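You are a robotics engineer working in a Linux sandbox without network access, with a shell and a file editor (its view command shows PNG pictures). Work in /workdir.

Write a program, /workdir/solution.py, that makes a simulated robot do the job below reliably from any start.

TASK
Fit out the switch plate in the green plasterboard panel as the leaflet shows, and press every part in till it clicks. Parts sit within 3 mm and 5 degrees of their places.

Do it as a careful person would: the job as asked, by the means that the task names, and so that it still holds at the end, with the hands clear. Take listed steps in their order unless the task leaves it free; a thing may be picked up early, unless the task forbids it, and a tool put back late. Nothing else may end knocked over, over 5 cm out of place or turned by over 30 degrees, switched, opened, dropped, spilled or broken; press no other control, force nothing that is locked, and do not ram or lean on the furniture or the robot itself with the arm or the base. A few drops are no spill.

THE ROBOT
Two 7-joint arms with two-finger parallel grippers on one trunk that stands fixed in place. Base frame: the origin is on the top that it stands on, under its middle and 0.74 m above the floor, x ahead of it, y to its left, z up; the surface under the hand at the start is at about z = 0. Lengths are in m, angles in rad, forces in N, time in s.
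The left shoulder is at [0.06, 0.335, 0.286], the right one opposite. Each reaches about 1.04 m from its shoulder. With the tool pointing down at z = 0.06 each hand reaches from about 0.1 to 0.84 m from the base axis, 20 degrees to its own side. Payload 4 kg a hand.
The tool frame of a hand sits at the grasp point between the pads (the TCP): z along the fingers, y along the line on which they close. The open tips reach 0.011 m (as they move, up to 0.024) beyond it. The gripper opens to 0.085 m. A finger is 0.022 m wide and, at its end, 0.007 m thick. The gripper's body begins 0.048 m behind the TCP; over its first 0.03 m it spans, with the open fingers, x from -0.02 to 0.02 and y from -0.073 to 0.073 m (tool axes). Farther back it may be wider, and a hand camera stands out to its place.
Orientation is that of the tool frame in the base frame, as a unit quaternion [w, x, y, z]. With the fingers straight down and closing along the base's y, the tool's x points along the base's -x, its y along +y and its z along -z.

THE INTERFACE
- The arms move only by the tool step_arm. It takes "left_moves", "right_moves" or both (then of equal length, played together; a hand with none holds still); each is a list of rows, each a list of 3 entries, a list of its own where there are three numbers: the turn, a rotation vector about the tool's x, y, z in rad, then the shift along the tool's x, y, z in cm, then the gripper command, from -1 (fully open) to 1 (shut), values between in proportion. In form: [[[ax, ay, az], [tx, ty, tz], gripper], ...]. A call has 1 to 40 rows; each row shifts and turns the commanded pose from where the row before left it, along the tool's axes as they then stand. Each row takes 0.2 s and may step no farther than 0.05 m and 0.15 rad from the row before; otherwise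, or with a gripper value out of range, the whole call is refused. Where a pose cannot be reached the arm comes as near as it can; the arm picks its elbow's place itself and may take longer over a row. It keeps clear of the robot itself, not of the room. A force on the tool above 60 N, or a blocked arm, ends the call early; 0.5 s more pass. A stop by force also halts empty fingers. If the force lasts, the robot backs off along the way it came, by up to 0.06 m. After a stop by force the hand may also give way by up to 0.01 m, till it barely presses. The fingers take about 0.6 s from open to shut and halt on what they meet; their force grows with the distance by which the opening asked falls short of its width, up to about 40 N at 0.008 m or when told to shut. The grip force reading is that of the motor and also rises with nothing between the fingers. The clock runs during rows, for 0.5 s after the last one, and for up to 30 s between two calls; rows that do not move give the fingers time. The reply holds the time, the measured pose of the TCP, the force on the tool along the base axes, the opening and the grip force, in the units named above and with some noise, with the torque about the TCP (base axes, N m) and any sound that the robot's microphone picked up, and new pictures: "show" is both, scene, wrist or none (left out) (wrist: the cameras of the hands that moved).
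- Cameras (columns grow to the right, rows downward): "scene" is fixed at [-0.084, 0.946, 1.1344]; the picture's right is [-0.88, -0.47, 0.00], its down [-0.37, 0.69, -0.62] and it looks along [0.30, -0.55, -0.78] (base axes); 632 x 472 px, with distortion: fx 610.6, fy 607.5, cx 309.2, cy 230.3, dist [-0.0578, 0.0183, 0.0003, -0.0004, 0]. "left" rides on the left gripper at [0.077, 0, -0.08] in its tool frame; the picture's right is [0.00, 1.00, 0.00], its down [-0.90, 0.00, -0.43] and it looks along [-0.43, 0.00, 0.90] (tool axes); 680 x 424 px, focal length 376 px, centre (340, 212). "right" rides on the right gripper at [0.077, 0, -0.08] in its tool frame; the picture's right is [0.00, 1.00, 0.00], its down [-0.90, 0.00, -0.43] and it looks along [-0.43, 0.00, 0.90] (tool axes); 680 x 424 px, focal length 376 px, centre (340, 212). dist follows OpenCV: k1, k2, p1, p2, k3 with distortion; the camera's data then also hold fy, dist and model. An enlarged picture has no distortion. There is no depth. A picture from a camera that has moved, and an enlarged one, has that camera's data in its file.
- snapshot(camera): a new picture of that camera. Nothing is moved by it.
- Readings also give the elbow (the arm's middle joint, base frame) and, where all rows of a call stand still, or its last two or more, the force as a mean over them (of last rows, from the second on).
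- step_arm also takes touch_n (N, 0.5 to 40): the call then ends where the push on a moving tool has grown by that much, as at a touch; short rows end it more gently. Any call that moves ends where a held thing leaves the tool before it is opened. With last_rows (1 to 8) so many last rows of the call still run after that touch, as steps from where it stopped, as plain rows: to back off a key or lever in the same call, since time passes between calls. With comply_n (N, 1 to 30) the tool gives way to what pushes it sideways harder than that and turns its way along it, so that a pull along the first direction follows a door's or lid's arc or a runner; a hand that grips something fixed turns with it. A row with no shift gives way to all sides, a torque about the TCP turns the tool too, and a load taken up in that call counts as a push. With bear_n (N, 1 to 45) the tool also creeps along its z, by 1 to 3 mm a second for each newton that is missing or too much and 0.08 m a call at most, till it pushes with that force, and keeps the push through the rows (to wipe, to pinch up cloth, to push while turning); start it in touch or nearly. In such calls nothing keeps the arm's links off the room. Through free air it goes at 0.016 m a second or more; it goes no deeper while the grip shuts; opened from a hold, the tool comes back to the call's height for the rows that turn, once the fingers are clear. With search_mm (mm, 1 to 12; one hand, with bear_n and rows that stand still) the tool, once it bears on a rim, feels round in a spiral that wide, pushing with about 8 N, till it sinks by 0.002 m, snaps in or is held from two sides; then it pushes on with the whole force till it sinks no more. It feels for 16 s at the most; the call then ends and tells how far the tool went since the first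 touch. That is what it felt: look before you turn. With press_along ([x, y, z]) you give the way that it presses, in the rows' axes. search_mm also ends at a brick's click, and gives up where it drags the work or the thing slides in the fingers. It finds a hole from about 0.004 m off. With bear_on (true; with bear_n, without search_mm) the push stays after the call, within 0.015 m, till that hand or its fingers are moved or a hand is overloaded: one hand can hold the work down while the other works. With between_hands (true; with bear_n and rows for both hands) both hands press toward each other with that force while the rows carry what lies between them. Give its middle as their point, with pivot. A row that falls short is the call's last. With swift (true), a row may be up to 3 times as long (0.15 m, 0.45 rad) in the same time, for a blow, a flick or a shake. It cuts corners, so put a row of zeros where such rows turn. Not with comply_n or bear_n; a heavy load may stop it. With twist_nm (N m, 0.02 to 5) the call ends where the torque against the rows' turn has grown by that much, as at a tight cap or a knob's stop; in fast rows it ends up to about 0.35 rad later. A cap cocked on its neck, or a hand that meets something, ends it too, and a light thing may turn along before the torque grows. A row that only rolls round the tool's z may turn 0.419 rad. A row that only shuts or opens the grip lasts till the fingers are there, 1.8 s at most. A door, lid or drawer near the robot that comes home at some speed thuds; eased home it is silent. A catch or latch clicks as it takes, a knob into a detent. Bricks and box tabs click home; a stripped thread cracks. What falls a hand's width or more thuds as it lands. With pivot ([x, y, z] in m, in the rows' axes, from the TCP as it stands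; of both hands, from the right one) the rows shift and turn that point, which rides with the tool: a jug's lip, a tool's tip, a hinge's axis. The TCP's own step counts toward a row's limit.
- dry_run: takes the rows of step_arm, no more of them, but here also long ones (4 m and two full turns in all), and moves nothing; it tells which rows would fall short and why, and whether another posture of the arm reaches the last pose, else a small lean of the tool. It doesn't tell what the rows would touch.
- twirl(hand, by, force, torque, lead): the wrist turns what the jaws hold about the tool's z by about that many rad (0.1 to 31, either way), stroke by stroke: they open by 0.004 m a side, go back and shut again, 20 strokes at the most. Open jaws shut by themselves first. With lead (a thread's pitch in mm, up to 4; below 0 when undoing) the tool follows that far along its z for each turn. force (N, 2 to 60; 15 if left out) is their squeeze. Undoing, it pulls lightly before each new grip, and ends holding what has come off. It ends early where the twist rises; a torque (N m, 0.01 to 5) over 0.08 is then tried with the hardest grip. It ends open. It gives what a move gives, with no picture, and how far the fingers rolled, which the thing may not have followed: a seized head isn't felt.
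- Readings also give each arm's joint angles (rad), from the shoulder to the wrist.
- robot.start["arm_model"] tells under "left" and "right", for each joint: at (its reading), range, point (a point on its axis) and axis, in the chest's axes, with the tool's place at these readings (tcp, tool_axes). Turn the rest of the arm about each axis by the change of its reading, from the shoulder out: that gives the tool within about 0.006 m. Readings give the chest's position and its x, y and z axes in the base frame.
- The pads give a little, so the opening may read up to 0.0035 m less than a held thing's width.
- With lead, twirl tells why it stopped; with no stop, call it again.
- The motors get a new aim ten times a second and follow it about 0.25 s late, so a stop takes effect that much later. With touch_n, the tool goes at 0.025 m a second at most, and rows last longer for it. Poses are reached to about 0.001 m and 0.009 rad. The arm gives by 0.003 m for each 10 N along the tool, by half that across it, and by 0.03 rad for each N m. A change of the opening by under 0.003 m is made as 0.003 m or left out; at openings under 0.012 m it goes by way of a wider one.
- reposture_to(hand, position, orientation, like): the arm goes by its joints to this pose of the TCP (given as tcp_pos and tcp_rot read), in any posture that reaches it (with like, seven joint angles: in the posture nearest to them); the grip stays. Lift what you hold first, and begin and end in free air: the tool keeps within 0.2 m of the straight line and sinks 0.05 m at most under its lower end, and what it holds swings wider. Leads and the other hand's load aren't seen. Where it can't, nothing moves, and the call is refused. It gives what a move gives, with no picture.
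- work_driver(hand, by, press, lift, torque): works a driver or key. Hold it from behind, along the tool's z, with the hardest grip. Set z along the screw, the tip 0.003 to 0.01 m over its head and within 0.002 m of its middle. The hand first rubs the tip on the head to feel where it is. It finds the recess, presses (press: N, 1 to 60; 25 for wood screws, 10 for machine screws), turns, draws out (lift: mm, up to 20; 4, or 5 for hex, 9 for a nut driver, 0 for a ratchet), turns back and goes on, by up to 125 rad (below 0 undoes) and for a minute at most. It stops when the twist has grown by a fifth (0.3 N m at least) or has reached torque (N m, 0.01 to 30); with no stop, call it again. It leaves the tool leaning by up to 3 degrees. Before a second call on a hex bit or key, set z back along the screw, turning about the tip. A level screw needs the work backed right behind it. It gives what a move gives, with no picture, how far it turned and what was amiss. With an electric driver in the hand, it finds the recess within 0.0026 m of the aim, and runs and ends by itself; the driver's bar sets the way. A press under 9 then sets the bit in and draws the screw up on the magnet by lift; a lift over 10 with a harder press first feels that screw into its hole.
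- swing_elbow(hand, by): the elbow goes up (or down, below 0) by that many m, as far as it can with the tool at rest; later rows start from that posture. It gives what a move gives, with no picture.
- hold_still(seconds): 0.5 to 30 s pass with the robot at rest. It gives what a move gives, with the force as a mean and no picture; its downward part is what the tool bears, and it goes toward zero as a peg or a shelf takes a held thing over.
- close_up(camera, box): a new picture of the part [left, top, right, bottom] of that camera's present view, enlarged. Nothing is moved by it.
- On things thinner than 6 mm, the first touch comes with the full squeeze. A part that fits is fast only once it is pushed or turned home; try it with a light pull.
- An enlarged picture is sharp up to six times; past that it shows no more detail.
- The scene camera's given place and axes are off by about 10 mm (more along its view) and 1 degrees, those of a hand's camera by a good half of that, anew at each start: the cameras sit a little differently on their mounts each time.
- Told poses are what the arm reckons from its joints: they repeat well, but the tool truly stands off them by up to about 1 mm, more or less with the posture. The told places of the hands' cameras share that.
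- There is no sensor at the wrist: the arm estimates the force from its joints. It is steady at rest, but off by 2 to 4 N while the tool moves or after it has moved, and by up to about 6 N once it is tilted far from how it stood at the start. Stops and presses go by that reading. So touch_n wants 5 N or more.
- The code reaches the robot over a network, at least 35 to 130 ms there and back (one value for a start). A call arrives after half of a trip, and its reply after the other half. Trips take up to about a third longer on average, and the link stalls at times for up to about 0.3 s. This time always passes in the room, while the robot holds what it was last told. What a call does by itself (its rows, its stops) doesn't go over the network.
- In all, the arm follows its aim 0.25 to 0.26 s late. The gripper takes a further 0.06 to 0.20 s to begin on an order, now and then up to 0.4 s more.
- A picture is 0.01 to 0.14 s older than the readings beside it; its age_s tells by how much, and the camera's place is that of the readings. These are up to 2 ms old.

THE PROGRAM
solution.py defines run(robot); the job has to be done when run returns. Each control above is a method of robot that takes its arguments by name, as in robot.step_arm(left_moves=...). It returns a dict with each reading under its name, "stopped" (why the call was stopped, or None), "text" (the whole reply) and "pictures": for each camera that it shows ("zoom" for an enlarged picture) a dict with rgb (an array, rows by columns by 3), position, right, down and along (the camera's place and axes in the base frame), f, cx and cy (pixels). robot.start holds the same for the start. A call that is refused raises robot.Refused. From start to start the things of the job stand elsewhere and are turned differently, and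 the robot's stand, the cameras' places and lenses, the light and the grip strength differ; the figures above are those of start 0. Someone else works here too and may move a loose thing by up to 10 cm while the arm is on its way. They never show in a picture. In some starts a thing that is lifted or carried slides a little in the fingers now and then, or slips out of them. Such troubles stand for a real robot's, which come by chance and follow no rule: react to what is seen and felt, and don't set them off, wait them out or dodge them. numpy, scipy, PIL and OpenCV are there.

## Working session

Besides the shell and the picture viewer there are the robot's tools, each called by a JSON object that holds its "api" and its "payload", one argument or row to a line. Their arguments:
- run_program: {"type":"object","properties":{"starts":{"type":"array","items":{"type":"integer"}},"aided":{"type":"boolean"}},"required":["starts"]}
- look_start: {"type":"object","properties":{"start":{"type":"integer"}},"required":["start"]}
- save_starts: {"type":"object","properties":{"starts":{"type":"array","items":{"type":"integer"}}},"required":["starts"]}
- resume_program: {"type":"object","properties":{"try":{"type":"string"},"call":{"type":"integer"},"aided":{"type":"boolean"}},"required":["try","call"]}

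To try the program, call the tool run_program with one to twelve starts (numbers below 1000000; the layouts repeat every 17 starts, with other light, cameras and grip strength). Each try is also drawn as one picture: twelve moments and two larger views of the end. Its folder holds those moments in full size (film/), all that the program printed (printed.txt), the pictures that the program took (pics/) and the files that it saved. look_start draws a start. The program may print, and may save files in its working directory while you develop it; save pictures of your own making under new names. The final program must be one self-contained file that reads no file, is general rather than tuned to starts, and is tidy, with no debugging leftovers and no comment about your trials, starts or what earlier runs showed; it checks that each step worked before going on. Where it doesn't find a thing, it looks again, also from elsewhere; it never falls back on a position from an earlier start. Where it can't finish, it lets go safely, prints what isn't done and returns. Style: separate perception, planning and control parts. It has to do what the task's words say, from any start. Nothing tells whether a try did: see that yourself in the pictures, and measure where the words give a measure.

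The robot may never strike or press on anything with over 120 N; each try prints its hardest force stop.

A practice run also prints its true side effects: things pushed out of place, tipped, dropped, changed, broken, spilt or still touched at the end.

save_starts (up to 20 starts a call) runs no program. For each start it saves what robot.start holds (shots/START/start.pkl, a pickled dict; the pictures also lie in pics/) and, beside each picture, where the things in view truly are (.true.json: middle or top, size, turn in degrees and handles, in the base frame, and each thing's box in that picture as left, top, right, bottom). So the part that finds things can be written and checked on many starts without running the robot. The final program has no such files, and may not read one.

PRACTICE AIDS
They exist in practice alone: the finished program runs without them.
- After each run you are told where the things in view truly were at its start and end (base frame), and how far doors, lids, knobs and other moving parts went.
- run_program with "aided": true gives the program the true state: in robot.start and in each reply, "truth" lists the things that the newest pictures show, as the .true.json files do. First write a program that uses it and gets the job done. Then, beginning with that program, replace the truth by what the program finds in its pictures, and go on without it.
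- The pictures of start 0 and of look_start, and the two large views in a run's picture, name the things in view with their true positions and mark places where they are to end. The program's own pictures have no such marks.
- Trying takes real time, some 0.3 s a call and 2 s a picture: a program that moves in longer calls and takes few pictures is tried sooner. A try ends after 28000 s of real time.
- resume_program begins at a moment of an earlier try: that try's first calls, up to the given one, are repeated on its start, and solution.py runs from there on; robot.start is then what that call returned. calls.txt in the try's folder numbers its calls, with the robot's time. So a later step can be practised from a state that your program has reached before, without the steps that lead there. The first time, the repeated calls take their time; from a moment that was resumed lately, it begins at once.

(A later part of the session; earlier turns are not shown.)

```bash
cd /workdir && cat src/c3_search.py src/d1_kinematics.py
```

```text
# ======================================================================================
# Perception: finding things
# ======================================================================================

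PALE = ("grey", "green")
PART_COLOURS = {"switch": ("red",), "data module": ("blue",), "dust stopper": ("orange",)}
WIDE = (10.0, 7.0, 5.0, 3.0, 2.0)


def colours_of(kind):
    return PART_COLOURS.get(kind, PALE)


def stripe_share(views, T):
    """How much of the place of the panel's stripe is red in the views."""
    along = np.linspace(-0.05, 0.05, 21)
    points, shown = apply(T, np.c_[along, np.full(21, -0.07), 0 * along]), []
    for view in views:
        pixels = view.project(points)
        columns, rows = np.int32(pixels[view.shows(pixels) & ~behind(view.fingers, points, view.origin)] + 0.5).T
        shown += list(colour_mask(view, "red")[rows, columns])
    return np.sum(shown) / (len(shown) + 3)


def find_panel(views, slack=ON_TABLE):
    """The pose of the panel's top, or None."""
    shape = SHAPES["panel"]
    T = match_footprint(overhead(views, ("green",), PANEL_TOP), shape, PANEL_TOP)
    T = fit(shape, T, [silhouette(view, "green") for view in views], WIDE, slack)
    T = max((T, T @ turn("z", np.pi)), key=lambda guess: stripe_share(views, guess))
    T = fit(shape, T, views, COARSE + FINE[:3], slack)
    return T if stripe_share(views, T) > 0.4 and edge_support(shape, T, views, width=1.0) > 0.55 else None


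def find_board(views, side, hiders):
    chart = overhead(views, ("wood",), BOARD_TOP, hiders) - 0.5 * overhead(views, ("table",), BOARD_TOP, hiders)
    chart = np.clip(chart + 0.5, 0, 1)
    across = side * cell_points(np.c_[np.zeros(MAP_SIZE[1]), np.arange(MAP_SIZE[1])], 0)[:, 1]
    chart[:, (across < 0) | (across > 0.56)] = 0
    T = match_footprint(chart, SHAPES["board"], BOARD_TOP)
    return fit(SHAPES["board"], T, views, (4.0, 3.0, 2.0, 1.0, 1.0), ON_TABLE)


def find_leaflet(views, hiders):
    chart = overhead(views, PALE, 0.0, hiders)
    chart[:int((0.45 - MAP_LOW[0]) / CELL)] = 0
    return match_footprint(chart, SHAPES["leaflet"], 0.0, np.linspace(-0.5, 0.5, 21))


def find_frame(kind, views, chart):
    """Score and pose of a frame, from the map of pale things."""
    shape = SHAPES[kind]
    guess = match_footprint(chart, shape, BOARD_TOP - shape.corners[:, 2].min())
    rough = fit(shape, guess, [silhouette(view, *PALE) for view in views], WIDE[2:] + (2.0, 2.0), (0.1, 0.1, 0.1, 0.02, 0.02, 0.01))
    poses = [fit(shape, rough @ turn("x", roll), views, COARSE + FINE) for roll in (0.0, -0.12, 0.12)]
    return max(((edge_support(shape, T, views), T) for T in poses), key=lambda entry: entry[0])


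def find_spots(chart, share, height, longest=0.12):
    """The middles of the blobs in a map that are as large as a part, the largest first."""
    mask = cv2.morphologyEx(np.uint8(np.nan_to_num(chart) > share), cv2.MORPH_CLOSE, np.ones((3, 3)))
    _, _, stats, middles = cv2.connectedComponentsWithStats(cv2.morphologyEx(mask, cv2.MORPH_OPEN, np.ones((3, 3))))
    return [cell_points(middles[k][::-1], height + 5 * MM) for k in 1 + np.argsort(-stats[1:, 4])
            if stats[k, 4] * CELL ** 2 > 160e-6 and stats[k, 2:4].max() * CELL < longest]


def changed_spots(views, panel):
    """The places on the panel where the views show changes."""
    height = PANEL_TOP + 0.012
    chart = overhead(views, ("changed",), height)
    near = cv2.dilate(footprint(SHAPES["panel"], panel, MAP_SIZE, MAP_LOW), np.ones((25, 25)))
    return [point for share in (0.7, 0.4) for point in find_spots(chart * near, share, height, 0.4)[:2]]


def still_there(kind, T, views, hiders):
    """Whether the views show a part's colours where it was last seen."""
    shown = []
    for view in views:
        covered = outline_mask(view, solids_at(SHAPES[kind], T)) & ~outline_mask(view, [*view.fingers.corners(), *hiders])
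        shown += list(colour_mask(view, *colours_of(kind))[covered])
    return len(shown) > 0 and np.mean(shown) > 0.45


def sample_orientations(count=300, spins=15):
    """Orientations spread evenly, given that every part looks the same after half a turn about its z."""
    k, spin = grid(np.arange(count), np.arange(spins) * np.pi / spins)
    return (turn("z", k * 2.399963) @ turn("y", np.arccos(1 - (2 * k + 1) / count)) @ turn("z", spin))[:, :3, :3]


ORIENTATIONS = sample_orientations()


def tangent_planes(view, point, colours, known, reach=0.055):
    """Planes through the camera that touch the blob at a point: their outward normals and offsets."""
    scale = view.focal / view.depth(point)
    centre = view.project(point)
    columns, rows = np.meshgrid(*map(np.arange, view.image.shape[1::-1]))
    distance = np.hypot(columns - centre[0], rows - centre[1]) / scale
    unsure = outline_mask(view, [*view.fingers.corners(), *known], int(1.5 * MM * scale) + 1) | (distance > reach)
    unsure[[0, -1]], unsure[:, [0, -1]] = True, True
    size = max(int(2.5 * MM * scale), 2)
    mask = cv2.morphologyEx(np.uint8(colour_mask(view, *colours) & ~unsure), cv2.MORPH_OPEN, np.ones((size | 1,) * 2))
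    count, labels = cv2.connectedComponents(mask)
    nearness = np.bincount(labels.ravel(), np.exp(-(distance.ravel() / 0.015) ** 2), count)
    if count < 2 or nearness[1:].max() < (6 * MM * scale) ** 2:
        return np.zeros((0, 3)), np.zeros(0)
    blob = np.argwhere(labels == 1 + nearness[1:].argmax())[:, ::-1]
    hull = cv2.convexHull(blob)[:, 0]
    directions = unit(circle(2.0, corners=32))
    touching = hull[(hull @ directions.T).argmax(0)]
    sure = ~cv2.dilate(np.uint8(unsure), np.ones((size + 5,) * 2)).astype(bool)[touching[:, 1], touching[:, 0]]
    normals = unit(np.c_[directions, -dot(directions, touching - view.centre) / view.focal])[sure] @ view.camera[:3, :3].T
    return normals, normals @ view.origin


class Outline:
    """The planes that touch a blob in several views, and the heights between which its foot should be.

    Faces that look upward show their own colour for sure; the others may take on that of the wood."""

    def __init__(self, planes, point, levels):
        normals, offsets = map(np.concatenate, zip(*planes))
        self.point, self.rest = point, 4
        self.normals = np.vstack([normals, [-UP] * self.rest])
        self.offsets = np.r_[offsets, [-np.mean(levels)] * self.rest] - self.normals @ point
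        self.play = abs(levels[1] - levels[0]) / 2
        self.solver = np.linalg.inv(self.normals.T @ self.normals + 1e-3 * np.eye(3)) @ self.normals.T

    def _limits(self, shape, R):
        reach = np.float32(self.normals @ R) @ np.float32(shape.tips - shape.middle).T
        lit = (np.einsum("tfk,rk->rtf", shape.tip_faces, R[:, 2]) > 0.45).any(2)
        low, high = np.where(lit[:, None], reach, -1).max(2), reach.max(2)
        low[:, -self.rest:] = high[:, -self.rest:] - self.play
        high[:, -self.rest:] += self.play
        return low, high

    def placed(self, shape, R):
        """For each orientation, the least misfit and the place of the shape's middle that gives it."""
        low, high = self._limits(shape, R)
        shifts = (self.offsets - (low + high) / 2) @ self.solver.T
        for _ in range(6):
            room = self.offsets - shifts @ self.normals.T
            gaps = room - np.clip(room, low, high)
            shifts += 1.5 * gaps @ self.solver.T
        return np.abs(gaps).mean(1), self.point + shifts

    def misfit(self, shape, T):
        room = self.offsets - self.normals @ (apply(T, shape.middle) - self.point)
        return np.abs(room - np.clip(room, *self._limits(shape, T[None, :3, :3]))).mean()

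    def guesses(self, shape, count=12):
        """Misfits and poses that fill out the planes, in unlike orientations."""
        steps = np.c_[tuple(grid(*[(0, -1, 1)] * 3))]
        pool = ORIENTATIONS[::15] if shape.round else ORIENTATIONS
        pool, found = pool[np.argsort(self.placed(shape, pool)[0])], []
        while len(found) < count and len(pool):
            R = pool[0]
            for size in (0.07, 0.04, 0.02):
                near = R @ rot(size * steps)
                misfits, middles = self.placed(shape, near)
                R, misfit, middle = near[misfits.argmin()], misfits.min(), middles[misfits.argmin()]
            found.append((misfit, pose(R, middle - R @ shape.middle)))
            for used in (pool[0], R):
                spun = (np.abs(pool[:, :, 0] @ used[:, 0]) < 0.9) & (not shape.round)
                pool = pool[(pool[:, :, 2] @ used[:, 2] < 0.95) | spun]
        return found


def evidence(shape, T, views, hiders=Boxes()):
    """The length, in mm, of the picture edges that a pose explains, less a share of the edges it lacks."""
    total = 0.0
    for view in views:
        matches = Matches(shape, T, view, 0.4, hiders)
        if matches.count:
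            spots = (matches.pixels + matches.offset[:, None] * matches.normals) * np.median(matches.scale) / MM
            between = spots[:, None] - spots
            across = dot(between, matches.normals[:, None]) ** 2
            crowding = np.exp(-across / 0.1 - (dot(between, between) - across) / (2 * shape.spacing ** 2)).sum(1)
            worth = np.where(matches.tags == MARK, 3 * (matches.weight - 0.4), matches.weight - 0.25)
            total += (worth * 2.5 * shape.spacing / np.maximum(crowding, 2.5)).sum()
    return total / len(views)


def identify(kinds, point, planes, views, hiders, levels=(0.0, BOARD_TOP), count=12):
    """What the thing at a point may be: evidence and pose for each kind that fits the views, the best first."""
    if sum(len(offsets) >= 12 for _, offsets in planes) < 2:
        return {}
    outline = Outline(planes, point, levels)
    guesses = sorted(((misfit, kind, T) for kind in kinds for misfit, T in outline.guesses(SHAPES[kind], count)), key=lambda g: g[0])
    found = []
    for misfit, kind, T in guesses[:40]:
        if misfit < guesses[0][0] + 1.0 * MM or len(found) < count:
            shape = SHAPES[kind]
            T = fit(shape, T, views, (2.0, 1.5, 1.0, 1.0, 0.7, 0.5, 0.4, 0.3), hiders=hiders)
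            found.append((evidence(shape, T, views, hiders) - 15 * outline.misfit(shape, T) / MM, kind, T))
    readings = {}
    for score, kind, T in sorted(found, key=lambda entry: -entry[0]):
        readings.setdefault(kind, (score, T))
    return {kind: (score, T) for kind, (score, T) in readings.items() if edge_support(SHAPES[kind], T, views, hiders) > 0.5}


def fit_held(shape, expected, width, view):
    """Support and pose, in the tool frame, of a part between the fingers: it can slide and swing only along the pads."""
    across = np.abs(expected[1, :3]) > 0.7
    slack = np.r_[np.where(across, 0.1, 0.02), np.where(across, 0.001, 0.003)]
    pads = shift(z=tip_reach(width) - 3 * MM)

    def best(guesses):
        poses = [fit(shape, view.tool @ guess, [view], widths, slack) for guess in guesses for widths in (FINE, COARSE + FINE)]
        return max(((evidence(shape, T, [view]), T) for T in poses), key=lambda entry: entry[0])

    score, T = best([expected])
    if edge_support(shape, T, [view]) < 0.65:
        swing, x, z = grid((-0.5, -0.3, -0.15, 0, 0.15, 0.3, 0.5), (-3 * MM, 0, 3 * MM), (0, 4 * MM))
        other_score, other = best(pads @ shift(x, 0, z) @ turn("y", swing) @ inv(pads) @ expected)
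        T = other if other_score > 1.15 * score + 5 else T
    return edge_support(shape, T, [view]), inv(view.tool) @ T


# ======================================================================================
# Planning: reach, room and paths
# ======================================================================================

UPPER_ARM, FOREARM, WRIST_TO_TCP = 0.4208, 0.3145, 0.3095
ELBOW_RANGE, BEND_RANGE, ROLL_LIMIT = (0.3, 2.53), (0.15, 2.04), 3.05


def shoulder_of(side):
    return np.array([0.06, 0.335 * side, 0.286])


def angle_about(axis, a, b):
    return np.arctan2(dot(np.cross(a, b), axis), dot(a, b))


def posture(side, T):
    """The seven joint angles that hold the tool at T with the elbow up; side is 1 (left) or -1."""
    tool = T[..., :3, 2]
    reach = T[..., :3, 3] - WRIST_TO_TCP * tool - shoulder_of(side)
    span = np.clip(np.linalg.norm(reach, axis=-1, keepdims=True), 0.11, UPPER_ARM + FOREARM - 1e-4)
    ahead = unit(reach)
    along = (UPPER_ARM ** 2 - FOREARM ** 2 + span ** 2) / (2 * span)
    elbow = along * ahead + np.sqrt(UPPER_ARM ** 2 - along ** 2) * unit(UP - ahead[..., 2:] * ahead)
    upper, fore = unit(elbow), unit(span * ahead - elbow)
    hinge, wrist_hinge = unit(np.cross(upper, fore)), unit(np.cross(fore, tool))
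    azimuth = np.arctan2(reach[..., 1], reach[..., 0])
    return np.stack([
        -side * azimuth, np.arctan2(dot(upper, np.cross(hinge, UP)), upper[..., 2]), 0 * azimuth,
        np.arccos(np.clip(dot(upper, fore), -1, 1)), side * angle_about(fore, hinge, wrist_hinge),
        np.arccos(np.clip(dot(fore, tool), -1, 1)), side * angle_about(tool, wrist_hinge, -T[..., :3, 1])], -1)


def posture_margin(joints):
    """How far, roughly in rad, a posture keeps from the joint limits and from a stretched wrist."""
    swing, _, _, elbow, twist, bend, roll = np.moveaxis(joints, -1, 0)
    return np.min([2.0 - np.abs(swing), 2.5 * (ELBOW_RANGE[1] - elbow), elbow - ELBOW_RANGE[0], 2.3 - np.abs(twist),
                   bend - BEND_RANGE[0], BEND_RANGE[1] - bend, ROLL_LIMIT - np.abs(roll)], axis=0)


def reach_margin(side, T):
    return posture_margin(posture(side, T))


def box_gaps(A, half_a, B, half_b):
    """Gap between pairs of boxes by separating axes; below 0 where they overlap."""
    axes_a, axes_b = np.swapaxes(A[:, :3, :3], 1, 2), np.swapaxes(B[:, :3, :3], 1, 2)
    crossed = np.cross(axes_a[:, :, None], axes_b[:, None]).reshape(-1, 9, 3)
    crossed = np.where(np.linalg.norm(crossed, axis=2, keepdims=True) < 1e-4, axes_a[:, :1], unit(crossed))
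    axes = np.concatenate([axes_a, axes_b, crossed], 1)
    between = np.abs(axes @ (A - B)[:, :3, 3:])
    extent = np.abs(axes @ A[:, :3, :3]) @ half_a[..., None] + np.abs(axes @ B[:, :3, :3]) @ half_b[..., None]
    return (between - extent)[..., 0].max(1)


def clearance(body, poses, obstacles, enough=0.03):
    """The least gap between a set of boxes, put at each of the poses, and the obstacles."""
    result = np.full(len(poses), enough)
    if not len(poses) or not len(obstacles.poses):
        return result
    placed = poses[:, None] @ body.poses
    local = apply(inv(obstacles.poses), placed[..., :3, 3].reshape(-1, 3))
    outside = np.linalg.norm(np.maximum(np.abs(local) - obstacles.halves[:, None], 0), axis=2)
    near = outside.reshape(-1, *placed.shape[:2]) < np.linalg.norm(body.halves, axis=1) + enough
    other, case, own = np.nonzero(near)
    for k in range(0, len(case), 20000):
        o, c, w = other[k:k + 20000], case[k:k + 20000], own[k:k + 20000]
        np.minimum.at(result, c, box_gaps(placed[c, w], body.halves[w], obstacles.poses[o], obstacles.halves[o]))
    return result


def swing_and_heading(T):
    """The tool's lean from straight down, as a level rotation vector, and its heading."""
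    axis = np.cross(-UP, T[:3, 2])
    swing = unit(axis) * np.arctan2(np.linalg.norm(axis), -T[2, 2])
    return swing, yaw_of(pose(rot(-swing)) @ T)


def line_path(A, B, step=0.04, angle=0.13, laps=0):
    """Poses from A (left out) to B along a straight line; laps adds whole turns about the vertical."""
    (swing_a, heading_a), (swing_b, heading_b) = swing_and_heading(A), swing_and_heading(B)
    turned = wrap(heading_b - heading_a) + 2 * np.pi * laps
    count = max(1, int(np.ceil(max(np.linalg.norm(B[:3, 3] - A[:3, 3]) / step,
                                   np.hypot(turned, 1.4 * np.linalg.norm(swing_b - swing_a)) / angle))))
    s = np.arange(1, count + 1) / count
    path = pose(rot(swing_a + s[:, None] * (swing_b - swing_a))) @ turn("z", heading_a + s * turned) @ FINGERS_DOWN
    path[:, :3, 3] = A[:3, 3] + s[:, None] * (B[:3, 3] - A[:3, 3])
    return path


def round_shoulder(side, path, least=0.262):
    """The path, pushed outward wherever the wrist would come too near the shoulder."""
    path = path.copy()
    reach = path[:, :3, 3] - WRIST_TO_TCP * path[:, :3, 2] - shoulder_of(side)
    wanted = np.sqrt(np.maximum(least ** 2 - reach[:, 2] ** 2, 0.2 ** 2))
    push = np.maximum(wanted - np.linalg.norm(reach[:, :2], axis=1), 0)
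    push[-1] = 0
    path[:, :2, 3] += unit(reach[:, :2]) * push[:, None]
    return path


def refined(start, path):
    """The path with poses put in between, so that every step fits into one row."""
    return np.concatenate([line_path(A, B, 0.045, 0.14) for A, B in zip([start, *path[:-1]], path)])


def path_margin(side, path, roll):
    """The least reach margin along a path that begins with the last joint at roll."""
    joints = posture(side, path)
    joints[:, 6] = np.unwrap(np.r_[roll, joints[:, 6]])[1:]
    return posture_margin(joints).min()


def plan_path(side, start, roll, goal, body, obstacles, gap=0.015):
    """A path up, across and down, as low as the obstacles let it be; None if there is none."""
    ends = np.array([start, goal])
    least_margin = min(0.08, reach_margin(side, ends).min() - 0.03)
    least_gap = min(gap, clearance(body, ends, obstacles).min() - 1.5 * MM)
    middle = shift(0.40, 0.22 * side, 0) @ turn("z", yaw_of(goal)) @ FINGERS_DOWN
    for via in ([], [middle]):
        for height in np.arange(min(start[2, 3], goal[2, 3]), 0.40, 0.02):
            stations = [raised(T, max(height - T[2, 3], 0)) for T in (start, *via, goal)]
            for laps in (0, -1, 1):
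                across = [round_shoulder(side, line_path(A, B, laps=laps * (k == 0)))
                          for k, (A, B) in enumerate(zip(stations, stations[1:]))]
                legs = [line_path(start, stations[0]), *across, line_path(stations[-1], goal)]
                path = np.concatenate(legs)
                if path_margin(side, path, roll) < least_margin:
                    continue
                if (clearance(body, np.concatenate(across), obstacles).min() >= gap
                        and clearance(body, path, obstacles).min() >= least_gap):
                    moves = np.add(*apart(path, np.concatenate([[start], path[:-1]]))) > 1e-5
                    moves[-1] = True
                    return refined(start, path[moves])
                break
    return None


def aimed(T, point, distance):
    """The tool poses, shifted so that the camera looks at the point from that distance."""
    cameras = T @ CAMERA_MOUNT
    return pose(p=point - distance * cameras[..., :3, 2] - cameras[..., :3, 3]) @ T


def plan_view(arm, point, distance, obstacles, seen_from=(), slant=0.0):
    """A tool pose whose camera sees the point, slanted from above, and not as in seen_from; or None."""
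    heading, lean, roll = grid(np.arange(24) * np.pi / 12, np.arange(-0.3, 0.95, 0.15), (-0.5, -0.25, 0, 0.25, 0.5))
    poses = aimed(turn("z", heading) @ FINGERS_DOWN @ turn("y", lean) @ turn("x", roll), point, distance)
    sight = (poses @ CAMERA_MOUNT)[:, :3, 2]
    joints, current = posture(arm.side, poses), posture(arm.side, arm.aim)
    margin = posture_margin(joints)
    cost = (3 * np.abs(np.arccos(-sight[:, 2]) - slant) + 0.3 * np.abs(joints - current)[:, 3:].sum(1)
            + 0.5 * np.abs(roll) + 3 * np.maximum(0.4 - margin, 0))
    for earlier in seen_from:
        cost += 8 * np.maximum(0.65 - np.arccos(np.clip(sight @ unit(point - earlier), -1, 1)), 0)
    order = np.argsort(cost)
    order = order[margin[order] > 0.12][:300]
    order = order[clearance(arm.body(), poses[order], obstacles) > 0.025]
    return poses[order[0]] if len(order) else None
```

```bash
cd /workdir && cat src/d2_grasps.py src/e_control.py
```

```text
# ======================================================================================
# Planning: the scene, grasps and places to set a part down
# ======================================================================================

TABLE = Boxes.spanning(-200, 900, -800, 800, -50, 0)
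ROBOT_FEET = Boxes.spanning((-70, 55, -55, 55, 0, 900), (14, 106, 289, 381, 0, 340), (14, 106, -381, -289, 0, 340))
UNKNOWN_THING = Boxes.spanning(-28, 28, -28, 28, -14, 45)
FRAME_HOLDS = {"support frame": Boxes.spanning(-12.8, 12.8, -45, 45, -9, 0),
               "front frame": Boxes.spanning(-45, 45, -40, 40, -13, 0)}
PRESS_OPENINGS = {"socket": 36 * MM, "aerial module": 16 * MM, "data module": 20 * MM, "dimmer": 14 * MM,
                  "round-hole cover": 16 * MM, "square-hole cover": 20 * MM, "dimmer cover": 16 * MM}


def rest_height(kind):
    """How high over its seat a part may stand, well placed but not yet pressed."""
    return (16.5 if kind in NARROW_MODULES else 4.2 if kind in SUNK_MODULES else 2.8) * MM


class Part:
    def __init__(self, kind, T, grip_width=None):
        self.kind, self.pose, self.grip_width = kind, T, grip_width
        self.readings = {}      # evidence and pose for each kind that it may be
        self.times_laid, self.misplaced = 0, False

    @property
    def shape(self):
        return SHAPES[self.kind]

    def middle(self):
        return apply(self.pose, self.shape.middle)

    def boxes(self):
        return self.shape.boxes.at(self.pose)


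class Scene:
    """Where everything was last seen, and how many of the leaflet's steps are done."""

    def __init__(self):
        self.panel = self.leaflet = None
        self.boards, self.loose, self.unknown, self.failed_grips = [], [], [], []
        self.steps, self.steps_done = list(STEPS), 0

    def plate(self):
        return plate_shape(tuple(self.steps[:self.steps_done]))

    def seat(self):
        return self.panel @ shift(*self.steps[self.steps_done][1])

    def try_twin_seat(self):
        """A rocker latches on one of the two switches only; while both are free, aim for the other."""
        k = self.steps_done
        if self.to_fit()[:2] == ["rocker", "rocker"]:
            self.steps[k], self.steps[k + 1] = self.steps[k + 1], self.steps[k]

    def room_beside_seat(self):
        """A small shift away from the cover that shares the window, to get down past its edge."""
        kind, (x, _, z) = self.steps[self.steps_done]
        sides = [np.sign(x - seat[0]) for _, seat in self.steps[:self.steps_done] if abs(seat[0] - x) < 0.025 and seat[2] == z]
        return shift(1.5 * MM * sum(sides) * (kind not in NARROW_MODULES))

    def on_seat(self, part):
        """Whether a part stands on the next seat, ready to be pressed."""
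        local = inv(self.seat()) @ part.pose
        askew = 0.0 if part.shape.round else np.abs(wrap(yaw_of(local @ symmetries(part.kind)))).min()
        tight = 0.02 if part.kind in FRAMES else 0.1
        return (np.hypot(*local[:2, 3]) < 2 * MM and local[2, 3] < rest_height(part.kind) + 2.5 * MM
                and tilt_of(local) < 0.12 and askew < tight)

    def to_fit(self):
        return [kind for kind, _ in self.steps[self.steps_done:]]

    def parts(self, kind):
        return [part for part in self.loose if part.kind == kind]

    def missing(self):
        """The kinds of the parts still to fit whose places are not known."""
        return list(collections.Counter(self.to_fit()) - collections.Counter(part.kind for part in self.loose))

    def add_part(self, readings):
        """Take in a newly seen part. Look-alikes get the kinds that suit the evidence and the leaflet's counts best."""
        kind = next(iter(readings))
        new = Part(kind, readings[kind][1])
        new.readings = {other: entry for other, entry in readings.items() if entry[0] > 0.7 * readings[kind][0] or other == kind}
        parts, wanted = self.loose + [new], self.to_fit()
        table = np.array([[1000 + part.readings[k][0] if k in part.readings else 2000.0 * (k == part.kind) for k in wanted] for part in parts])
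        self.loose = []
        for row, column in zip(*linear_sum_assignment(table, maximize=True)):
            part, kind = parts[row], wanted[column]
            if table[row, column]:
                if kind != part.kind:
                    part.kind, part.pose = kind, part.readings[kind][1]
                self.loose.append(part)

    def explains(self, point):
        """Whether a known part lies at this place."""
        probe = Boxes.spanning(-1, 1, -1, 1, -14, 30)
        return any(clearance(probe, shift(*point)[None], part.boxes())[0] < 3 * MM for part in self.loose)

    def off_boards(self, point):
        return min((np.abs(apply(inv(T), point)[:2]) - BOARD_HALF).max() for T in self.boards)

    def ground(self):
        """The surfaces on which things lie."""
        return sum((SHAPES["board"].boxes.at(T) for T in self.boards), TABLE + PANEL_BLOCKS.at(self.panel))

    def things(self, without=None):
        """Everything else that a hand has to keep clear of."""
        plate = self.plate().boxes
        boxes = ROBOT_FEET + SHAPES["leaflet"].boxes.at(self.leaflet) + Boxes(plate.poses[1:], plate.halves[1:]).at(self.panel)
        boxes = sum((UNKNOWN_THING.at(shift(*point)) for point in self.unknown), boxes)
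        return sum((part.boxes() for part in self.loose if part is not without), boxes)

    def obstacles(self):
        if self.panel is None or self.leaflet is None:
            return ROBOT_FEET + Boxes.spanning((0, 900, -800, 800, -50, 95), (570, 900, -330, 330, 0, 290))
        return self.ground() + self.things()


def symmetries(kind):
    count = 12 if SHAPES[kind].round else 4 if kind == "dimmer cover" else 2
    return turn("z", np.arange(count) * 2 * np.pi / count)


class Grasps:
    """Ways to hold a part: tool poses in the part's frame, with widths, room to open, and costs."""

    def __init__(self, poses, widths, rooms, costs):
        self.poses, self.widths, self.rooms, self.costs = poses, widths, rooms, costs

    def __getitem__(self, index):
        return Grasps(self.poses[index], self.widths[index], self.rooms[index], self.costs[index])

    @property
    def openings(self):
        return np.minimum(self.widths + 2 * self.rooms, FULL_OPENING)


@functools.cache
def grasps_on(kind):
    """All grasps on two opposite faces of the part that give the pads enough to hold."""
    shape, found = SHAPES[kind], []
    holds = FRAME_HOLDS.get(kind, shape.boxes)
    for (box, half), across in itertools.product(zip(holds.poses, holds.halves), (0, 1)):
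        width, along = 2 * half[across], half[1 - across]
        if not 0.012 < width < 0.082 or (shape.round and across == 0):
            continue
        angle, flip, side, depth = grid(np.radians(np.arange(-180, 180, 10)), (0, np.pi), np.arange(-6, 7, 3) * MM,
                                        np.r_[-4.5:4:1.0, 4.5:13:2.0] * MM)
        tips = turn("z", (1 - across) * np.pi / 2) @ FINGERS_DOWN @ turn("y", angle) @ shift(side, 0, depth) @ turn("z", flip)
        face = np.zeros((121, 3))
        face[:, 1 - across], face[:, 2] = grid(np.linspace(-1, 1, 11) * min(along, 4 * MM if shape.round else 1) * 10 / 11,
                                               np.linspace(-1, 1, 11) * half[2] * 10 / 11)
        on_pad = apply(inv(tips), face)
        covered = np.clip((FINGER_WIDTH / 2 - np.abs(on_pad[..., 0])) / (2 * MM) + 0.5, 0, 1) * np.clip(0.5 - on_pad[..., 2] / MM, 0, 1)
        area = covered.mean(1) * np.ptp(face[:, 1 - across]) * np.ptp(face[:, 2]) * 1.21 / MM ** 2
        bite = (-on_pad[..., 2] * (covered > 0.5)).max(1) / MM
        poses = box @ tips @ shift(z=-tip_reach(width))
        free = clearance(hand_boxes(width + 1.2 * MM), poses, shape.boxes, 2 * MM) > 0.5 * MM
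        off_middle = np.abs(apply(inv(poses), shape.middle)[:, 0]) / MM
        costs = 3 * np.maximum(1 - area / 50, 0) + 1.5 * np.maximum(1 - area / 130, 0) + 1.5 * np.maximum(1 - bite / 9, 0) + 0.03 * off_middle + 0.02 * np.abs(side) / MM
        costs += 0.5 * (width < 2 * holds.halves[:, across].max() - MM and not shape.round)
        good = free & (area > 22) & (bite > 3.2)
        for room, extra in ((5 * MM, 0.0), (2.5 * MM, 0.5)):
            found.append((poses[good], np.full(good.sum(), width), np.full(good.sum(), room), costs[good] + extra))
    return Grasps(*map(np.concatenate, zip(*found)))


def lean_of(T):
    return np.pi - tilt_of(T)


def posture_costs(side, tools):
    """What speaks against each tool pose for the arm; infinite where it is out of reach."""
    margin = np.minimum(reach_margin(side, tools), reach_margin(side, raised(tools @ shift(z=-0.04), 0.02)) + 0.03)
    margin = np.minimum(margin, posture(side, raised(tools, 0.09))[..., 3] - ELBOW_RANGE[0])
    costs = 4 * np.maximum(0.35 - margin, 0) + 1.2 * lean_of(tools) ** 2
    return np.where((margin > 0.08) & (lean_of(tools) < 1.2), costs, np.inf)


def room_costs(tools, grasps, ground, things, wanted=6 * MM):
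    """What speaks against each tool pose for want of room; infinite where the hand would touch something."""
    costs = np.full(len(tools), np.inf)
    sizes = np.c_[grasps.widths, grasps.openings]
    for size in np.unique(sizes, axis=0):
        hand, index = hand_boxes(*size), np.flatnonzero((sizes == size).all(1))
        floor = clearance(hand, tools[index], ground, 2 * MM)
        index, floor = index[floor > 0.8 * MM], floor[floor > 0.8 * MM]
        gap = np.minimum(*(clearance(hand, T, things, wanted) for T in (tools[index], tools[index] @ shift(z=-0.02))))
        body = clearance(HAND_BODY, tools[index], ground + things, 0.015)
        cost = 2 * (1 - gap / wanted) ** 2 + 0.8 * (1 - floor / (2 * MM)) + 2 * (1 - body / 0.015)
        costs[index] = np.where((gap > 0.15 * wanted) & (body > 4 * MM), cost, np.inf)
    return costs


def best_copies(side, T, kind, grasps, ground, things, wanted=6 * MM):
    """For each grasp, its least cost on a part at T, and the look-alike pose of the part that gives it."""
    copies = T @ symmetries(kind)
    which, copy_index = grid(np.arange(len(grasps.costs)), np.arange(len(copies)))
    tools = copies[copy_index] @ grasps.poses[which]
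    costs = posture_costs(side, tools) + 0.1 * np.abs(posture(side, tools)[:, 6])
    near = np.isfinite(costs)
    costs[near] += room_costs(tools[near], grasps[which[near]], ground, things, wanted)
    costs = costs.reshape(-1, len(copies))
    return costs.min(1), copies[costs.argmin(1)]


class Transfer:
    """One pick and place: the part's pose when taken, the grasp, and the part's pose when put down."""

    def __init__(self, cost, side, source, grasp, goal, seats):
        self.cost, self.side, self.source, self.grasp, self.goal, self.seats = cost, side, source, grasp, goal, seats


def pick_costs(scene, part, side, grasps):
    """What speaks against taking a loose part by each grasp, and the look-alike pose of the part for it."""
    costs, sources = best_copies(side, part.pose, part.kind, grasps, scene.ground(), scene.things(part))
    for tool in scene.failed_grips:
        distance, angle = apart(sources @ grasps.poses, tool)
        costs += 2.0 * (distance < 0.004) * (angle < 0.15) + 1.0 * (distance < 0.015) * (angle < 0.5)
    return costs + grasps.costs, sources


def seat_costs(scene, side):
    """The grasps that let an arm put the next part on its seat, with their costs and seat poses."""
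    kind = scene.to_fit()[0]
    grasps = grasps_on(kind)
    grasps = grasps[(lean_of(grasps.poses) < 0.4) & (grasps.rooms < 3 * MM)]
    short = 3.0 * MM if kind in SUNK_MODULES else 0.0
    parts_off = copy.copy(scene)
    parts_off.loose = [part for part in scene.loose if part.kind != kind]
    costs, goals = best_copies(side, raised(scene.seat(), short), kind, grasps, scene.ground(), parts_off.things(), 2.5 * MM)
    good = np.isfinite(costs)
    return grasps[good], (costs + 6 * lean_of(grasps.poses))[good], raised(goals[good], -short)


def plan_fitting(scene, part, side):
    """The best transfer of a part straight onto its seat by one arm, or None."""
    grasps, costs, goals = seat_costs(scene, side)
    plans = []
    for room, extra in ((5 * MM, 0.0), (2.5 * MM, 0.5)) if len(costs) else ():
        grasps = Grasps(grasps.poses, grasps.widths, np.full(len(costs), room), grasps.costs)
        picks, sources = pick_costs(scene, part, side, grasps)
        total = costs + picks + extra
        k = total.argmin()
        plans.append(Transfer(total[k], side, sources[k], grasps[k], goals[k], True))
    return min((plan for plan in plans if np.isfinite(plan.cost)), key=lambda plan: plan.cost, default=None)


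def free_spots(scene, part, sides, count=10):
    """Level places with room for the part, which the arms reach with ease; the nearest first."""
    x, y = grid(np.arange(0.16, 0.62, 0.015), np.arange(-0.50, 0.51, 0.015))
    spots, radius = shift(x, y, 0 * x), np.hypot(*part.shape.corners.T[:2]).max() if part.kind in FRAMES else part.shape.radius
    level = np.ones(len(x), bool)
    for board in scene.boards:
        outside = (np.abs(apply(inv(board), spots[:, :3, 3])[:, :2]) - BOARD_HALF).max(1)
        spots[outside < 0, 2, 3] = BOARD_TOP
        level &= (outside < -min(radius, 0.05)) | (outside > min(radius, 0.05) + 0.01)
    size = min(radius, 0.05) / MM
    room = clearance(Boxes.spanning(-size, size, -size, size, 2, 60), spots, scene.things(part) + SHAPES["panel"].boxes.at(scene.panel), 0.05)
    ease = np.min([reach_margin(side, raised(spots, 0.05) @ turn("z", np.arctan2(y - 0.335 * side, x - 0.06)) @ FINGERS_DOWN)
                   for side in sides], axis=0)
    costs = 2 * np.linalg.norm(spots[:, :3, 3] - part.middle(), axis=1) + 30 * (0.05 - room) + 4 * np.maximum(0.5 - ease, 0)
    costs[~level | (room < 0.012) | (ease < 0.2)] = np.inf
    chosen = []
    while len(chosen) < count and np.isfinite(costs.min()):
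        k = costs.argmin()
        chosen.append((costs[k], spots[k]))
        costs[np.hypot(x - x[k], y - y[k]) < 0.05] = np.inf
    return chosen


def resting_pose(shape, tilt):
    """The part tipped about its y, with its middle over the origin and its foot at z = 0."""
    T = turn("y", tilt)
    return shift(*-apply(T, shape.middle)[:2], -apply(T, shape.corners)[:, 2].min()) @ T


def raising_costs(scene, part, side, goals):
    """What speaks against taking the part aslant, to stand it up, from each of these poses on its side."""
    up = goals[0, 2, :3]
    slant = shift(*part.shape.middle) @ turn("y", np.sign(up[0]) * np.pi / 4) @ FINGERS_DOWN @ shift(z=-0.025)
    tools = np.stack([goals @ slant, goals @ slant @ turn("z", np.pi)])
    costs = posture_costs(side, tools)
    near = np.isfinite(costs)
    costs[near] += 200 * (0.015 - clearance(hand_boxes(0.06), tools[near], scene.things(part) + scene.plate().boxes.at(scene.panel), 0.015))
    return costs.min(0)


def plan_setting_down(scene, part, side, fitting_side, tilt):
    """The best transfer that leaves a part in a free place, upright (tilt 0) or on its side; or None."""
    rest, grasps, spots = resting_pose(part.shape, tilt), grasps_on(part.kind), free_spots(scene, part, {side, fitting_side})
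    grasps = grasps[lean_of(rest @ grasps.poses) < 1.2]
    grasps = grasps[np.isfinite(room_costs(rest @ grasps.poses, grasps, TABLE, Boxes()))]
    if not spots or not len(grasps.costs):
        return None
    ground, things = scene.ground(), scene.things(part)
    spot_costs, places = map(np.array, zip(*spots))
    goals = (places[:, None] @ turn("z", np.arange(24) * np.pi / 12) @ rest).reshape(-1, 4, 4)
    goal_costs = np.repeat(spot_costs, 24) + (raising_costs(scene, part, fitting_side, goals) if tilt else 0)
    goal_costs[clearance(part.shape.boxes, raised(goals, MM), ground + things, MM) < 0.5 * MM] = np.inf

    picks, sources = pick_costs(scene, part, side, grasps)
    order = np.argsort(picks + 1.2 * lean_of(rest @ grasps.poses) ** 2)
    _, first = np.unique(np.round(grasps.poses[order, :3, :3], 2).reshape(-1, 9) + 0.0, axis=0, return_index=True)
    which, goal = grid(order[np.sort(first)][:24], np.arange(len(goals)))
    tools = goals[goal] @ grasps.poses[which]
    wrist_travel = np.abs(posture(side, tools) - posture(side, sources[which] @ grasps.poses[which]))[:, 4:].sum(1)
    costs = picks[which] + goal_costs[goal] + posture_costs(side, tools) + 0.15 * wrist_travel
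    best = np.argsort(costs)[:1500]
    total = costs[best] + room_costs(tools[best], grasps[which[best]], ground, things)
    k = best[total.argmin()]
    transfer = Transfer(total.min(), side, sources[which[k]], grasps[which[k]], goals[goal[k]], False)
    return transfer if np.isfinite(transfer.cost) else None


def plan_next_move(scene, part):
    """The transfer that brings a part onto its seat, or best nearer to it; None if there is none."""
    own = 1 if part.middle()[1] > 0 else -1
    handicap = {own: 0.0, -own: 1.5}
    options, fitting = [], {}
    for side in handicap:
        grasps, costs, _ = seat_costs(scene, side)
        fitting[side] = np.min(costs + grasps.costs, initial=np.inf) + handicap[side]
        if plan := plan_fitting(scene, part, side):
            options.append((plan.cost + handicap[side], plan))
    fitter = min(fitting, key=fitting.get)
    detour = 4.0 - (abs(tilt_of(part.pose) - np.pi / 2) < 0.5) + 4 * part.times_laid
    for tilt, further in ((0.0, 0.7), (np.pi / 2, detour), (-np.pi / 2, detour)):
        for side in handicap:
            least = fitting[fitter] + further + handicap[side]
            if (not tilt or tilt_of(part.pose) > 0.7) and all(cost > least + 1 for cost, _ in options):
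                if plan := plan_setting_down(scene, part, side, fitter, tilt):
                    options.append((least + plan.cost, plan))
    return min(options, key=lambda option: option[0], default=(0, None))[1]


def hover_height(shape, seat, obstacles):
    """The least height over its seat at which a part is well clear of everything."""
    heights = np.arange(0.004, 0.08, 0.002)
    return heights[np.argmax(clearance(shape.boxes, raised(seat, heights), obstacles) > 6 * MM)]


def plan_press(scene, active_side, active_pose):
    """The arm that is to press the next part, and its tool pose on the part, in the seat's frame."""
    kind = scene.to_fit()[0]
    opening = PRESS_OPENINGS.get(kind, 0.0)
    tools = shift(z=np.arange(-0.001, 0.04, 0.0001) + tip_reach(opening)) @ FINGERS_DOWN
    contacts = symmetries(kind) @ tools[np.argmax(clearance(finger_boxes(opening), tools, SHAPES[kind].boxes) > 0)]
    tools = scene.seat() @ contacts
    costs = np.array([np.maximum(0.2 - reach_margin(side, raised(tools, 0.035)), 0.2 - reach_margin(side, tools)).clip(0) * 20
                      + (0.3 * apart(tools, active_pose)[1] if side == active_side else 1.5) for side in (1, -1)])
    arm, k = np.unravel_index(costs.argmin(), costs.shape)
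    return (1, -1)[arm], contacts[k]


# ======================================================================================
# Control: one arm
# ======================================================================================

GIVE = 0.3 * MM     # how far the arm yields for each newton on the tool


class Setback(Exception):
    """A step did not go as planned; the caller looks again and retries."""


class Arm:
    """Moves one hand and takes its pictures. It keeps track of the pose that it has commanded."""

    def __init__(self, robot, name, sounds):
        self.robot, self.name, self.sounds = robot, name, sounds
        self.side = 1 if name == "left" else -1
        self.reply = robot.start
        self.aim = self.measured()
        self.width = FULL_OPENING
        self.eye = Eye()
        self.calibrated = False
        self.held = None        # the part in the fingers, with its pose in the tool frame
        self.idle_force = 0.0

    def read(self, key):
        return np.array(self.reply[f"{self.name}_{key}"])

    def measured(self):
        return pose(Rotation.from_quat(np.roll(self.read("tcp_rot"), -1)).as_matrix(), self.read("tcp_pos"))

    def opening(self):
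        return float(self.read("opening"))

    def body(self):
        if self.held:
            return hand_boxes(self.opening()) + self.held.boxes()
        return hand_boxes(*sorted((self.opening(), self.width)))

    def _call(self, control, **arguments):
        try:
            reply = getattr(self.robot, control)(**arguments)
        except self.robot.Refused as refusal:
            raise Setback(f"{control} was refused: {refusal}") from None
        self.sounds += re.findall("snap|pop", str(reply.get("heard")))
        return reply

    def _mind_hold(self):
        if self.held and ("left the tool" in str(self.reply["stopped"]) or self.opening() < self.held.grip_width - 5 * MM):
            kind, self.held = self.held.kind, None
            raise Setback(f"the {kind} slipped out of the fingers")

    def _rows(self, path):
        steps = inv(np.concatenate([[self.aim], path[:-1]])) @ path
        grip = float(np.clip(1 - 2 * self.width / FULL_OPENING, -1, 1))
        return [[rotvec(T[:3, :3]).tolist(), (100 * T[:3, 3]).tolist(), grip] for T in steps]

    def follow(self, path, loaded=False, **options):
        """Play a path; loaded says that it ends pressing on something. Returns why it was stopped, or None."""
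        while len(path):
            piece, path = path[:40], path[40:]
            self.reply = self._call("step_arm", **{f"{self.name}_moves": self._rows(piece)}, **options)
            stopped, measured = self.reply["stopped"], self.measured()
            distance, angle = apart(measured, piece[-1])
            if "bear_n" in options:
                self.aim = raised(measured, -GIVE * max(self.load(), 0))
            elif loaded and not stopped:
                self.aim = piece[-1]
            elif stopped or distance > 2.5 * MM or angle > 0.03:
                self.aim = measured
            else:
                error = inv(piece[-1]) @ measured
                self.aim = nudge(piece[-1], 0.25 * np.r_[rotvec(error[:3, :3]), error[:3, 3]])
            self._mind_hold()
            if stopped and "left the tool" in stopped:
                path = refined(self.aim, np.concatenate([piece[np.argmin(apart(piece, measured)[0]):], path]))
            elif stopped:
                return stopped
        return None

    def run_path(self, path):
        """Play a path through free air and make sure that the hand got to its end."""
        stopped = self.follow(np.concatenate([path, path[-1:]]))
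        distance, angle = apart(self.measured(), path[-1])
        if stopped or distance > 4 * MM or angle > 0.04:
            raise Setback(f"the {self.name} hand did not arrive ({stopped or 'it fell short'})")

    def line(self, goal, step=0.04):
        self.run_path(line_path(self.aim, goal, step))

    def set_width(self, width):
        self.width = min(width, FULL_OPENING)
        self.follow(np.array([self.aim]))

    def load(self):
        """The upward force on the tool, beyond what was read before the last approach."""
        return self.read("ft_force")[2] - self.idle_force

    def feel_along(self, *stations, force=6):
        """Go slowly through the stations till something is touched. Returns whether it was."""
        self.idle_force = np.clip(self.read("ft_force")[2], -3, 3)
        starts = [self.aim, *stations[:-1]]
        legs = [line_path(A, B, MM if B is stations[-1] else 4 * MM) for A, B in zip(starts, stations)]
        return self.follow(np.concatenate(legs), touch_n=force) is not None

    def push(self, force, floor, enough=lambda: False):
        """Press straight down with growing force, but not so far that the TCP sinks under the floor."""
        for _ in range(16):
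            missing = force - self.load()
            if missing < 1.5 or self.measured()[2, 3] < floor or enough():
                break
            if self.follow(np.array([raised(self.aim, -min(missing * GIVE, 3 * MM))] * 3), loaded=True):
                break

    def ease(self):
        """Take the load off the tool without pulling at what it holds."""
        self.follow(line_path(self.aim, raised(self.measured(), -0.5 * MM), 3 * MM))

    def feel_for_hole(self):
        down = self.aim[:3, :3].T @ -UP
        self.follow(np.array([self.aim] * 5), bear_n=10, search_mm=3, press_along=down.tolist())

    def let_go(self, width):
        """Open the fingers that wide and draw them back."""
        self.ease()
        self.held = None
        self.set_width(width)
        self.line(self.aim @ shift(z=-0.035), step=0.015)

    def rise(self, height):
        """Go straight up to that height, or as far as the arm reaches."""
        self.follow(line_path(self.aim, raised(self.aim, max(height - self.aim[2, 3], 0))))

    def reposture(self, T):
        """Go to a pose by the joints, into the posture with the elbow up."""
        orientation = np.roll(Rotation.from_matrix(T[:3, :3]).as_quat(), 1)
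        self.reply = self._call("reposture_to", hand=self.name, position=T[:3, 3].tolist(), orientation=orientation.tolist(),
                                like=posture(self.side, T).tolist())
        self.aim = self.measured()
        self._mind_hold()

    def _path_to(self, goal, obstacles):
        return plan_path(self.side, self.aim, self.read("joint angles")[6], goal, self.body(), obstacles)

    def _in_reach(self, path):
        rows = self._rows(path[:40])
        return "fall short" not in self._call("dry_run", **{f"{self.name}_moves": rows})["text"]

    def travel(self, goal, obstacles):
        """Go to a pose over the obstacles, with whatever the hand carries."""
        path = self._path_to(goal, obstacles)
        if path is None or not self._in_reach(path):
            log("  reposture", self.name, path is None, self.read("joint angles"))
            self.rise(0.24)
            self.reposture(shift(0.40, 0.25 * self.side, 0.28) @ FINGERS_DOWN)
            path = self._path_to(goal, obstacles)
            if path is None:
                raise Setback(f"no path for the {self.name} hand")
        self.run_path(path)

    def picture(self, point=None, size=None, of_held=False):
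        """A view from the hand's camera; with a size, enlarged to show that much around the point."""
        if size is None:
            picture = self._call("snapshot", camera=self.name)["pictures"][self.name]
        else:
            x, y, depth = apply(inv(nudge(self.aim @ CAMERA_MOUNT, self.eye.mount_error)), point)
            centre = np.array(PICTURE_SIZE) / 2
            half = centre * np.clip(FOCAL_LENGTH * size / depth / PICTURE_SIZE[1], 1 / 6, 0.995)
            middle = np.clip(centre + FOCAL_LENGTH * np.array([x, y]) / depth, half, 2 * centre - half)
            box = [int(v) for v in (*(middle - half), *(middle + half))]
            picture = self._call("close_up", camera=self.name, box=box)["pictures"]["zoom"]
        hiders = finger_boxes(self.opening() + 5 * MM * of_held, grow=1.0)
        if self.held and not of_held:
            hiders += self.held.boxes()
        return keep(View(picture, hiders, self.eye), picture, self)
```

```bash
cd /workdir && cat src/f_looking.py
```

```text
# ======================================================================================
# Control: looking round
# ======================================================================================

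SURVEY_POINTS = ((0.27, 0.20), (0.52, 0.20), (0.54, 0.44), (0.27, 0.44))
PANEL_SEARCH_POINTS = ((0.35, 0.0), (0.35, 0.15), (0.35, -0.15), (0.25, 0.0), (0.48, 0.0))
CALIBRATION_VIEWS = ((-2.4, 0.45, 0.30), (-1.4, 0.1, 0.26), (-0.4, 0.45, 0.34), (0.5, 0.1, 0.26), (1.5, 0.45, 0.30),
                     (2.2, 0.1, 0.28))      # heading from the arm's own, lean and distance


class Workcell:
    """Both arms, and the scene as their cameras have shown it."""

    def __init__(self, robot):
        self.sounds = []
        self.arms = {1: Arm(robot, "left", self.sounds), -1: Arm(robot, "right", self.sounds)}
        self.scene = Scene()
        self.active = self.arms[1]
        self.record = None      # arm, panel pose and views of the plate with nothing loose on it
        self.surveys = 0

    def park(self, arm):
        place = shift(0.30, 0.58 * arm.side, 0.27) @ turn("z", 0.8 * arm.side) @ FINGERS_DOWN
        if apart(arm.aim, place)[0] > 0.02:
            arm.travel(place, self.scene.obstacles())
            arm.reposture(place)

    def use(self, side):
        """The arm of that side, once the other is out of its way."""
        self.park(self.arms[-side])
        self.active = self.arms[side]
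        return self.active

    def look_at(self, arm, point, distance, size=None, earlier=(), slant=0.0):
        """A view of a point, from another direction than the earlier views."""
        obstacles = self.scene.obstacles()
        arm.width = FULL_OPENING
        for further in (0.0, 0.05, 0.10):
            T = plan_view(arm, point, distance + further, obstacles, [view.origin for view in earlier], slant)
            if T is not None:
                arm.travel(T, obstacles)
                return arm.picture(point, size)
        raise Setback(f"the {arm.name} camera cannot be brought over {np.round(point, 2)}")

    def look_round(self, arm, point, distance, size=None, count=2, slant=0.4):
        views = []
        for _ in range(count):
            views.append(self.look_at(arm, point, distance, size, views, slant))
        return views

    def search_panel(self, arm, slack=ON_TABLE):
        """Look for the panel from above, from one place after another."""
        scene = self.scene
        last_seen = [] if scene.panel is None else [scene.panel[:2, 3]]
        scene.panel = None
        for x, y in (*last_seen, *PANEL_SEARCH_POINTS):
            view = self.look_at(arm, np.array([x, y, PANEL_TOP]), 0.36)
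            if not arm.calibrated:
                arm.eye.cast = colour_cast([view])
            if (T := find_panel([view], slack)) is not None:
                scene.panel = shift(*T[:2, 3], PANEL_TOP) @ turn("z", yaw_of(T))
                return
        raise Setback("the panel is not to be seen")

    def calibrate_camera(self, arm):
        """Find how the arm's camera sits on its mount, from views round the panel."""
        slack = (0.03, 0.03, 0.1, 0.05, 0.05, 0.05)
        self.search_panel(arm, slack)
        middle, views, panels = self.scene.panel[:3, 3], [], []
        ahead = np.arctan2(*(middle - shoulder_of(arm.side))[1::-1])
        for heading, lean, distance in CALIBRATION_VIEWS:
            T = aimed(turn("z", ahead + heading * arm.side) @ FINGERS_DOWN @ turn("y", lean), middle, distance)
            if reach_margin(arm.side, T) > 0.1 and clearance(arm.body(), T[None], self.scene.obstacles())[0] > 0.015:
                arm.travel(T, self.scene.obstacles())
                view = arm.picture()
                if (panel := find_panel([view], slack)) is not None:
                    views.append(view)
                    panels.append(panel)
        if len(views) < 4:
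            raise Setback(f"too few views of the panel for the {arm.name} camera")
        self.scene.panel, misfits = calibrate(arm.eye, views, panels)
        log("calibrated", arm.name, arm.eye.mount_error, np.round(misfits, 1), show(self.scene.panel))
        if misfits.max() > 8:
            arm.eye.mount_error = np.zeros(6)
            raise Setback("the panel moved while it was being measured")
        arm.calibrated = True

    def view_plate(self, arm):
        return self.look_round(arm, self.scene.panel[:3, 3], 0.29, slant=0.35)

    def survey(self):
        """Find the panel and the furniture afresh, and every loose part that is not where it was last seen."""
        scene, views = self.scene, {}
        aside = 0.04 * np.array([np.sin(2.4 * self.surveys), np.sin(1.3 * self.surveys), 0.0])
        for side in (-1, 1):
            arm = self.use(side)
            if not arm.calibrated:
                self.calibrate_camera(arm)
            TAG[0] = "survey"
            views[side] = [self.look_at(arm, np.array([x, y * side, 0.0]) + aside, 0.38) for x, y in SURVEY_POINTS]
            arm.eye.cast = colour_cast(views[side])
        self.search_panel(arm)
        every, hiders = views[1] + views[-1], solids_at(scene.plate(), scene.panel)
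        scene.leaflet = find_leaflet(every, hiders)
        scene.boards = [find_board(views[side], side, hiders) for side in views]
        self.record = self.record or (arm, scene.panel, self.view_plate(arm))
        self.surveys += 1
        self.find_parts(every, hiders + [*SHAPES["leaflet"].boxes.at(scene.leaflet).corners(), *ROBOT_FEET.corners()])

    def find_parts(self, views, hiders):
        """Bring the list of loose parts up to date from views of the whole table."""
        scene = self.scene
        charts = {colours: overhead(views, colours, BOARD_TOP, hiders) for colours in (PALE, *PART_COLOURS.values())}
        scene.loose = [part for part in scene.loose if part.kind not in FRAMES and still_there(part.kind, part.pose, views, hiders)]
        taken = np.zeros(MAP_SIZE, np.uint8)
        for kind in FRAMES[::-1]:
            if kind in scene.missing():
                score, T = find_frame(kind, views, np.where(taken, 0, charts[PALE]))
                log("frame", kind, score, show(T))
                if score > 0.4:
                    scene.loose.append(Part(kind, T))
                    taken |= cv2.dilate(footprint(SHAPES[kind], T, MAP_SIZE, MAP_LOW), np.ones((5, 5)))
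        spots = [(share, colours, point) for share in (0.7, 0.45) for colours, chart in charts.items()
                 for point in find_spots(np.where(taken, 0, chart), share, BOARD_TOP)]
        spots.sort(key=lambda spot: (scene.off_boards(spot[2]) > 0.08, -spot[0], spot[2][1] < 0, spot[2][0]))
        scene.unknown = [point for share, _, point in spots if share > 0.5 and scene.off_boards(point) < 0.08]
        for _, colours, point in spots[:40]:
            kinds = [kind for kind in SMALL_PARTS if colours_of(kind) == colours and kind in scene.to_fit()]
            if set(kinds) & set(scene.missing()) and not scene.explains(point):
                with contextlib.suppress(Setback):
                    self.identify_spot(point, kinds)
        scene.unknown = [point for point in scene.unknown if not scene.explains(point)]
        log("surveyed; missing", scene.missing(), "unknown", np.array(scene.unknown))

    def identify_spot(self, point, kinds):
        """Look closely at an unknown thing and, if it is one of the kinds, add it to the loose parts."""
        scene, colours = self.scene, colours_of(kinds[0])
        TAG[0] = "spot"
        views = self.look_round(self.use(1 if point[1] > 0 else -1), point, 0.24, 0.12, count=2 if self.surveys < 3 else 3)
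        plate = scene.plate().boxes.at(scene.panel)
        known = [*plate.corners(), *SHAPES["leaflet"].boxes.at(scene.leaflet).corners()]
        known += [corners for part in scene.loose if colours_of(part.kind) == colours for corners in solids_at(part.shape, part.pose)]
        readings = identify(kinds, point, [tangent_planes(view, point, colours, known) for view in views], views, plate)
        log("spot", point, views[0].number, [(kind, round(score), show(T)) for kind, (score, T) in readings.items()][:1], [(kind, round(score)) for kind, (score, T) in readings.items()][1:2])
        if readings:
            scene.add_part(readings)

    def search_plate(self, kind):
        """Look for a part on the panel, by what has changed there since the last step was done."""
        scene, shape = self.scene, SHAPES[kind]
        recorder, panel_then, earlier = self.record
        arm = self.use(recorder.side)
        self.search_panel(arm)
        TAG[0] = "changes"
        changes = []
        for view in earlier:
            arm.travel(scene.panel @ inv(panel_then) @ view.tool, scene.obstacles())
            changes.append(with_changes(arm.picture(), scene.panel, view, panel_then))
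        plate = scene.plate().boxes.at(scene.panel)
        for point in changed_spots(changes, scene.panel):
            planes = [tangent_planes(view, point, ("changed",), [], 2 * shape.radius) for view in changes]
            TAG[0] = "on plate"
            views = changes if kind in FRAMES else self.look_round(arm, point, 0.22, 0.11, count=3)
            readings = identify([kind], point, planes, views, plate, (PANEL_TOP - 0.03, PANEL_TOP + 0.02), count=40)
            log("on plate", point, changes[0].number, [(kind, round(score), show(inv(scene.panel) @ T)) for kind, (score, T) in readings.items()])
            if readings:
                scene.add_part(readings)
                return

    def search(self, kind):
        """Make sure that the place of a part of this kind is known."""
        if self.record and not self.scene.parts(kind):
            with contextlib.suppress(Setback):
                self.search_plate(kind)
        if self.scene.panel is None or not self.scene.parts(kind):
            self.survey()
        if not self.scene.parts(kind):
            raise Setback(f"the {kind} is not to be seen")
```

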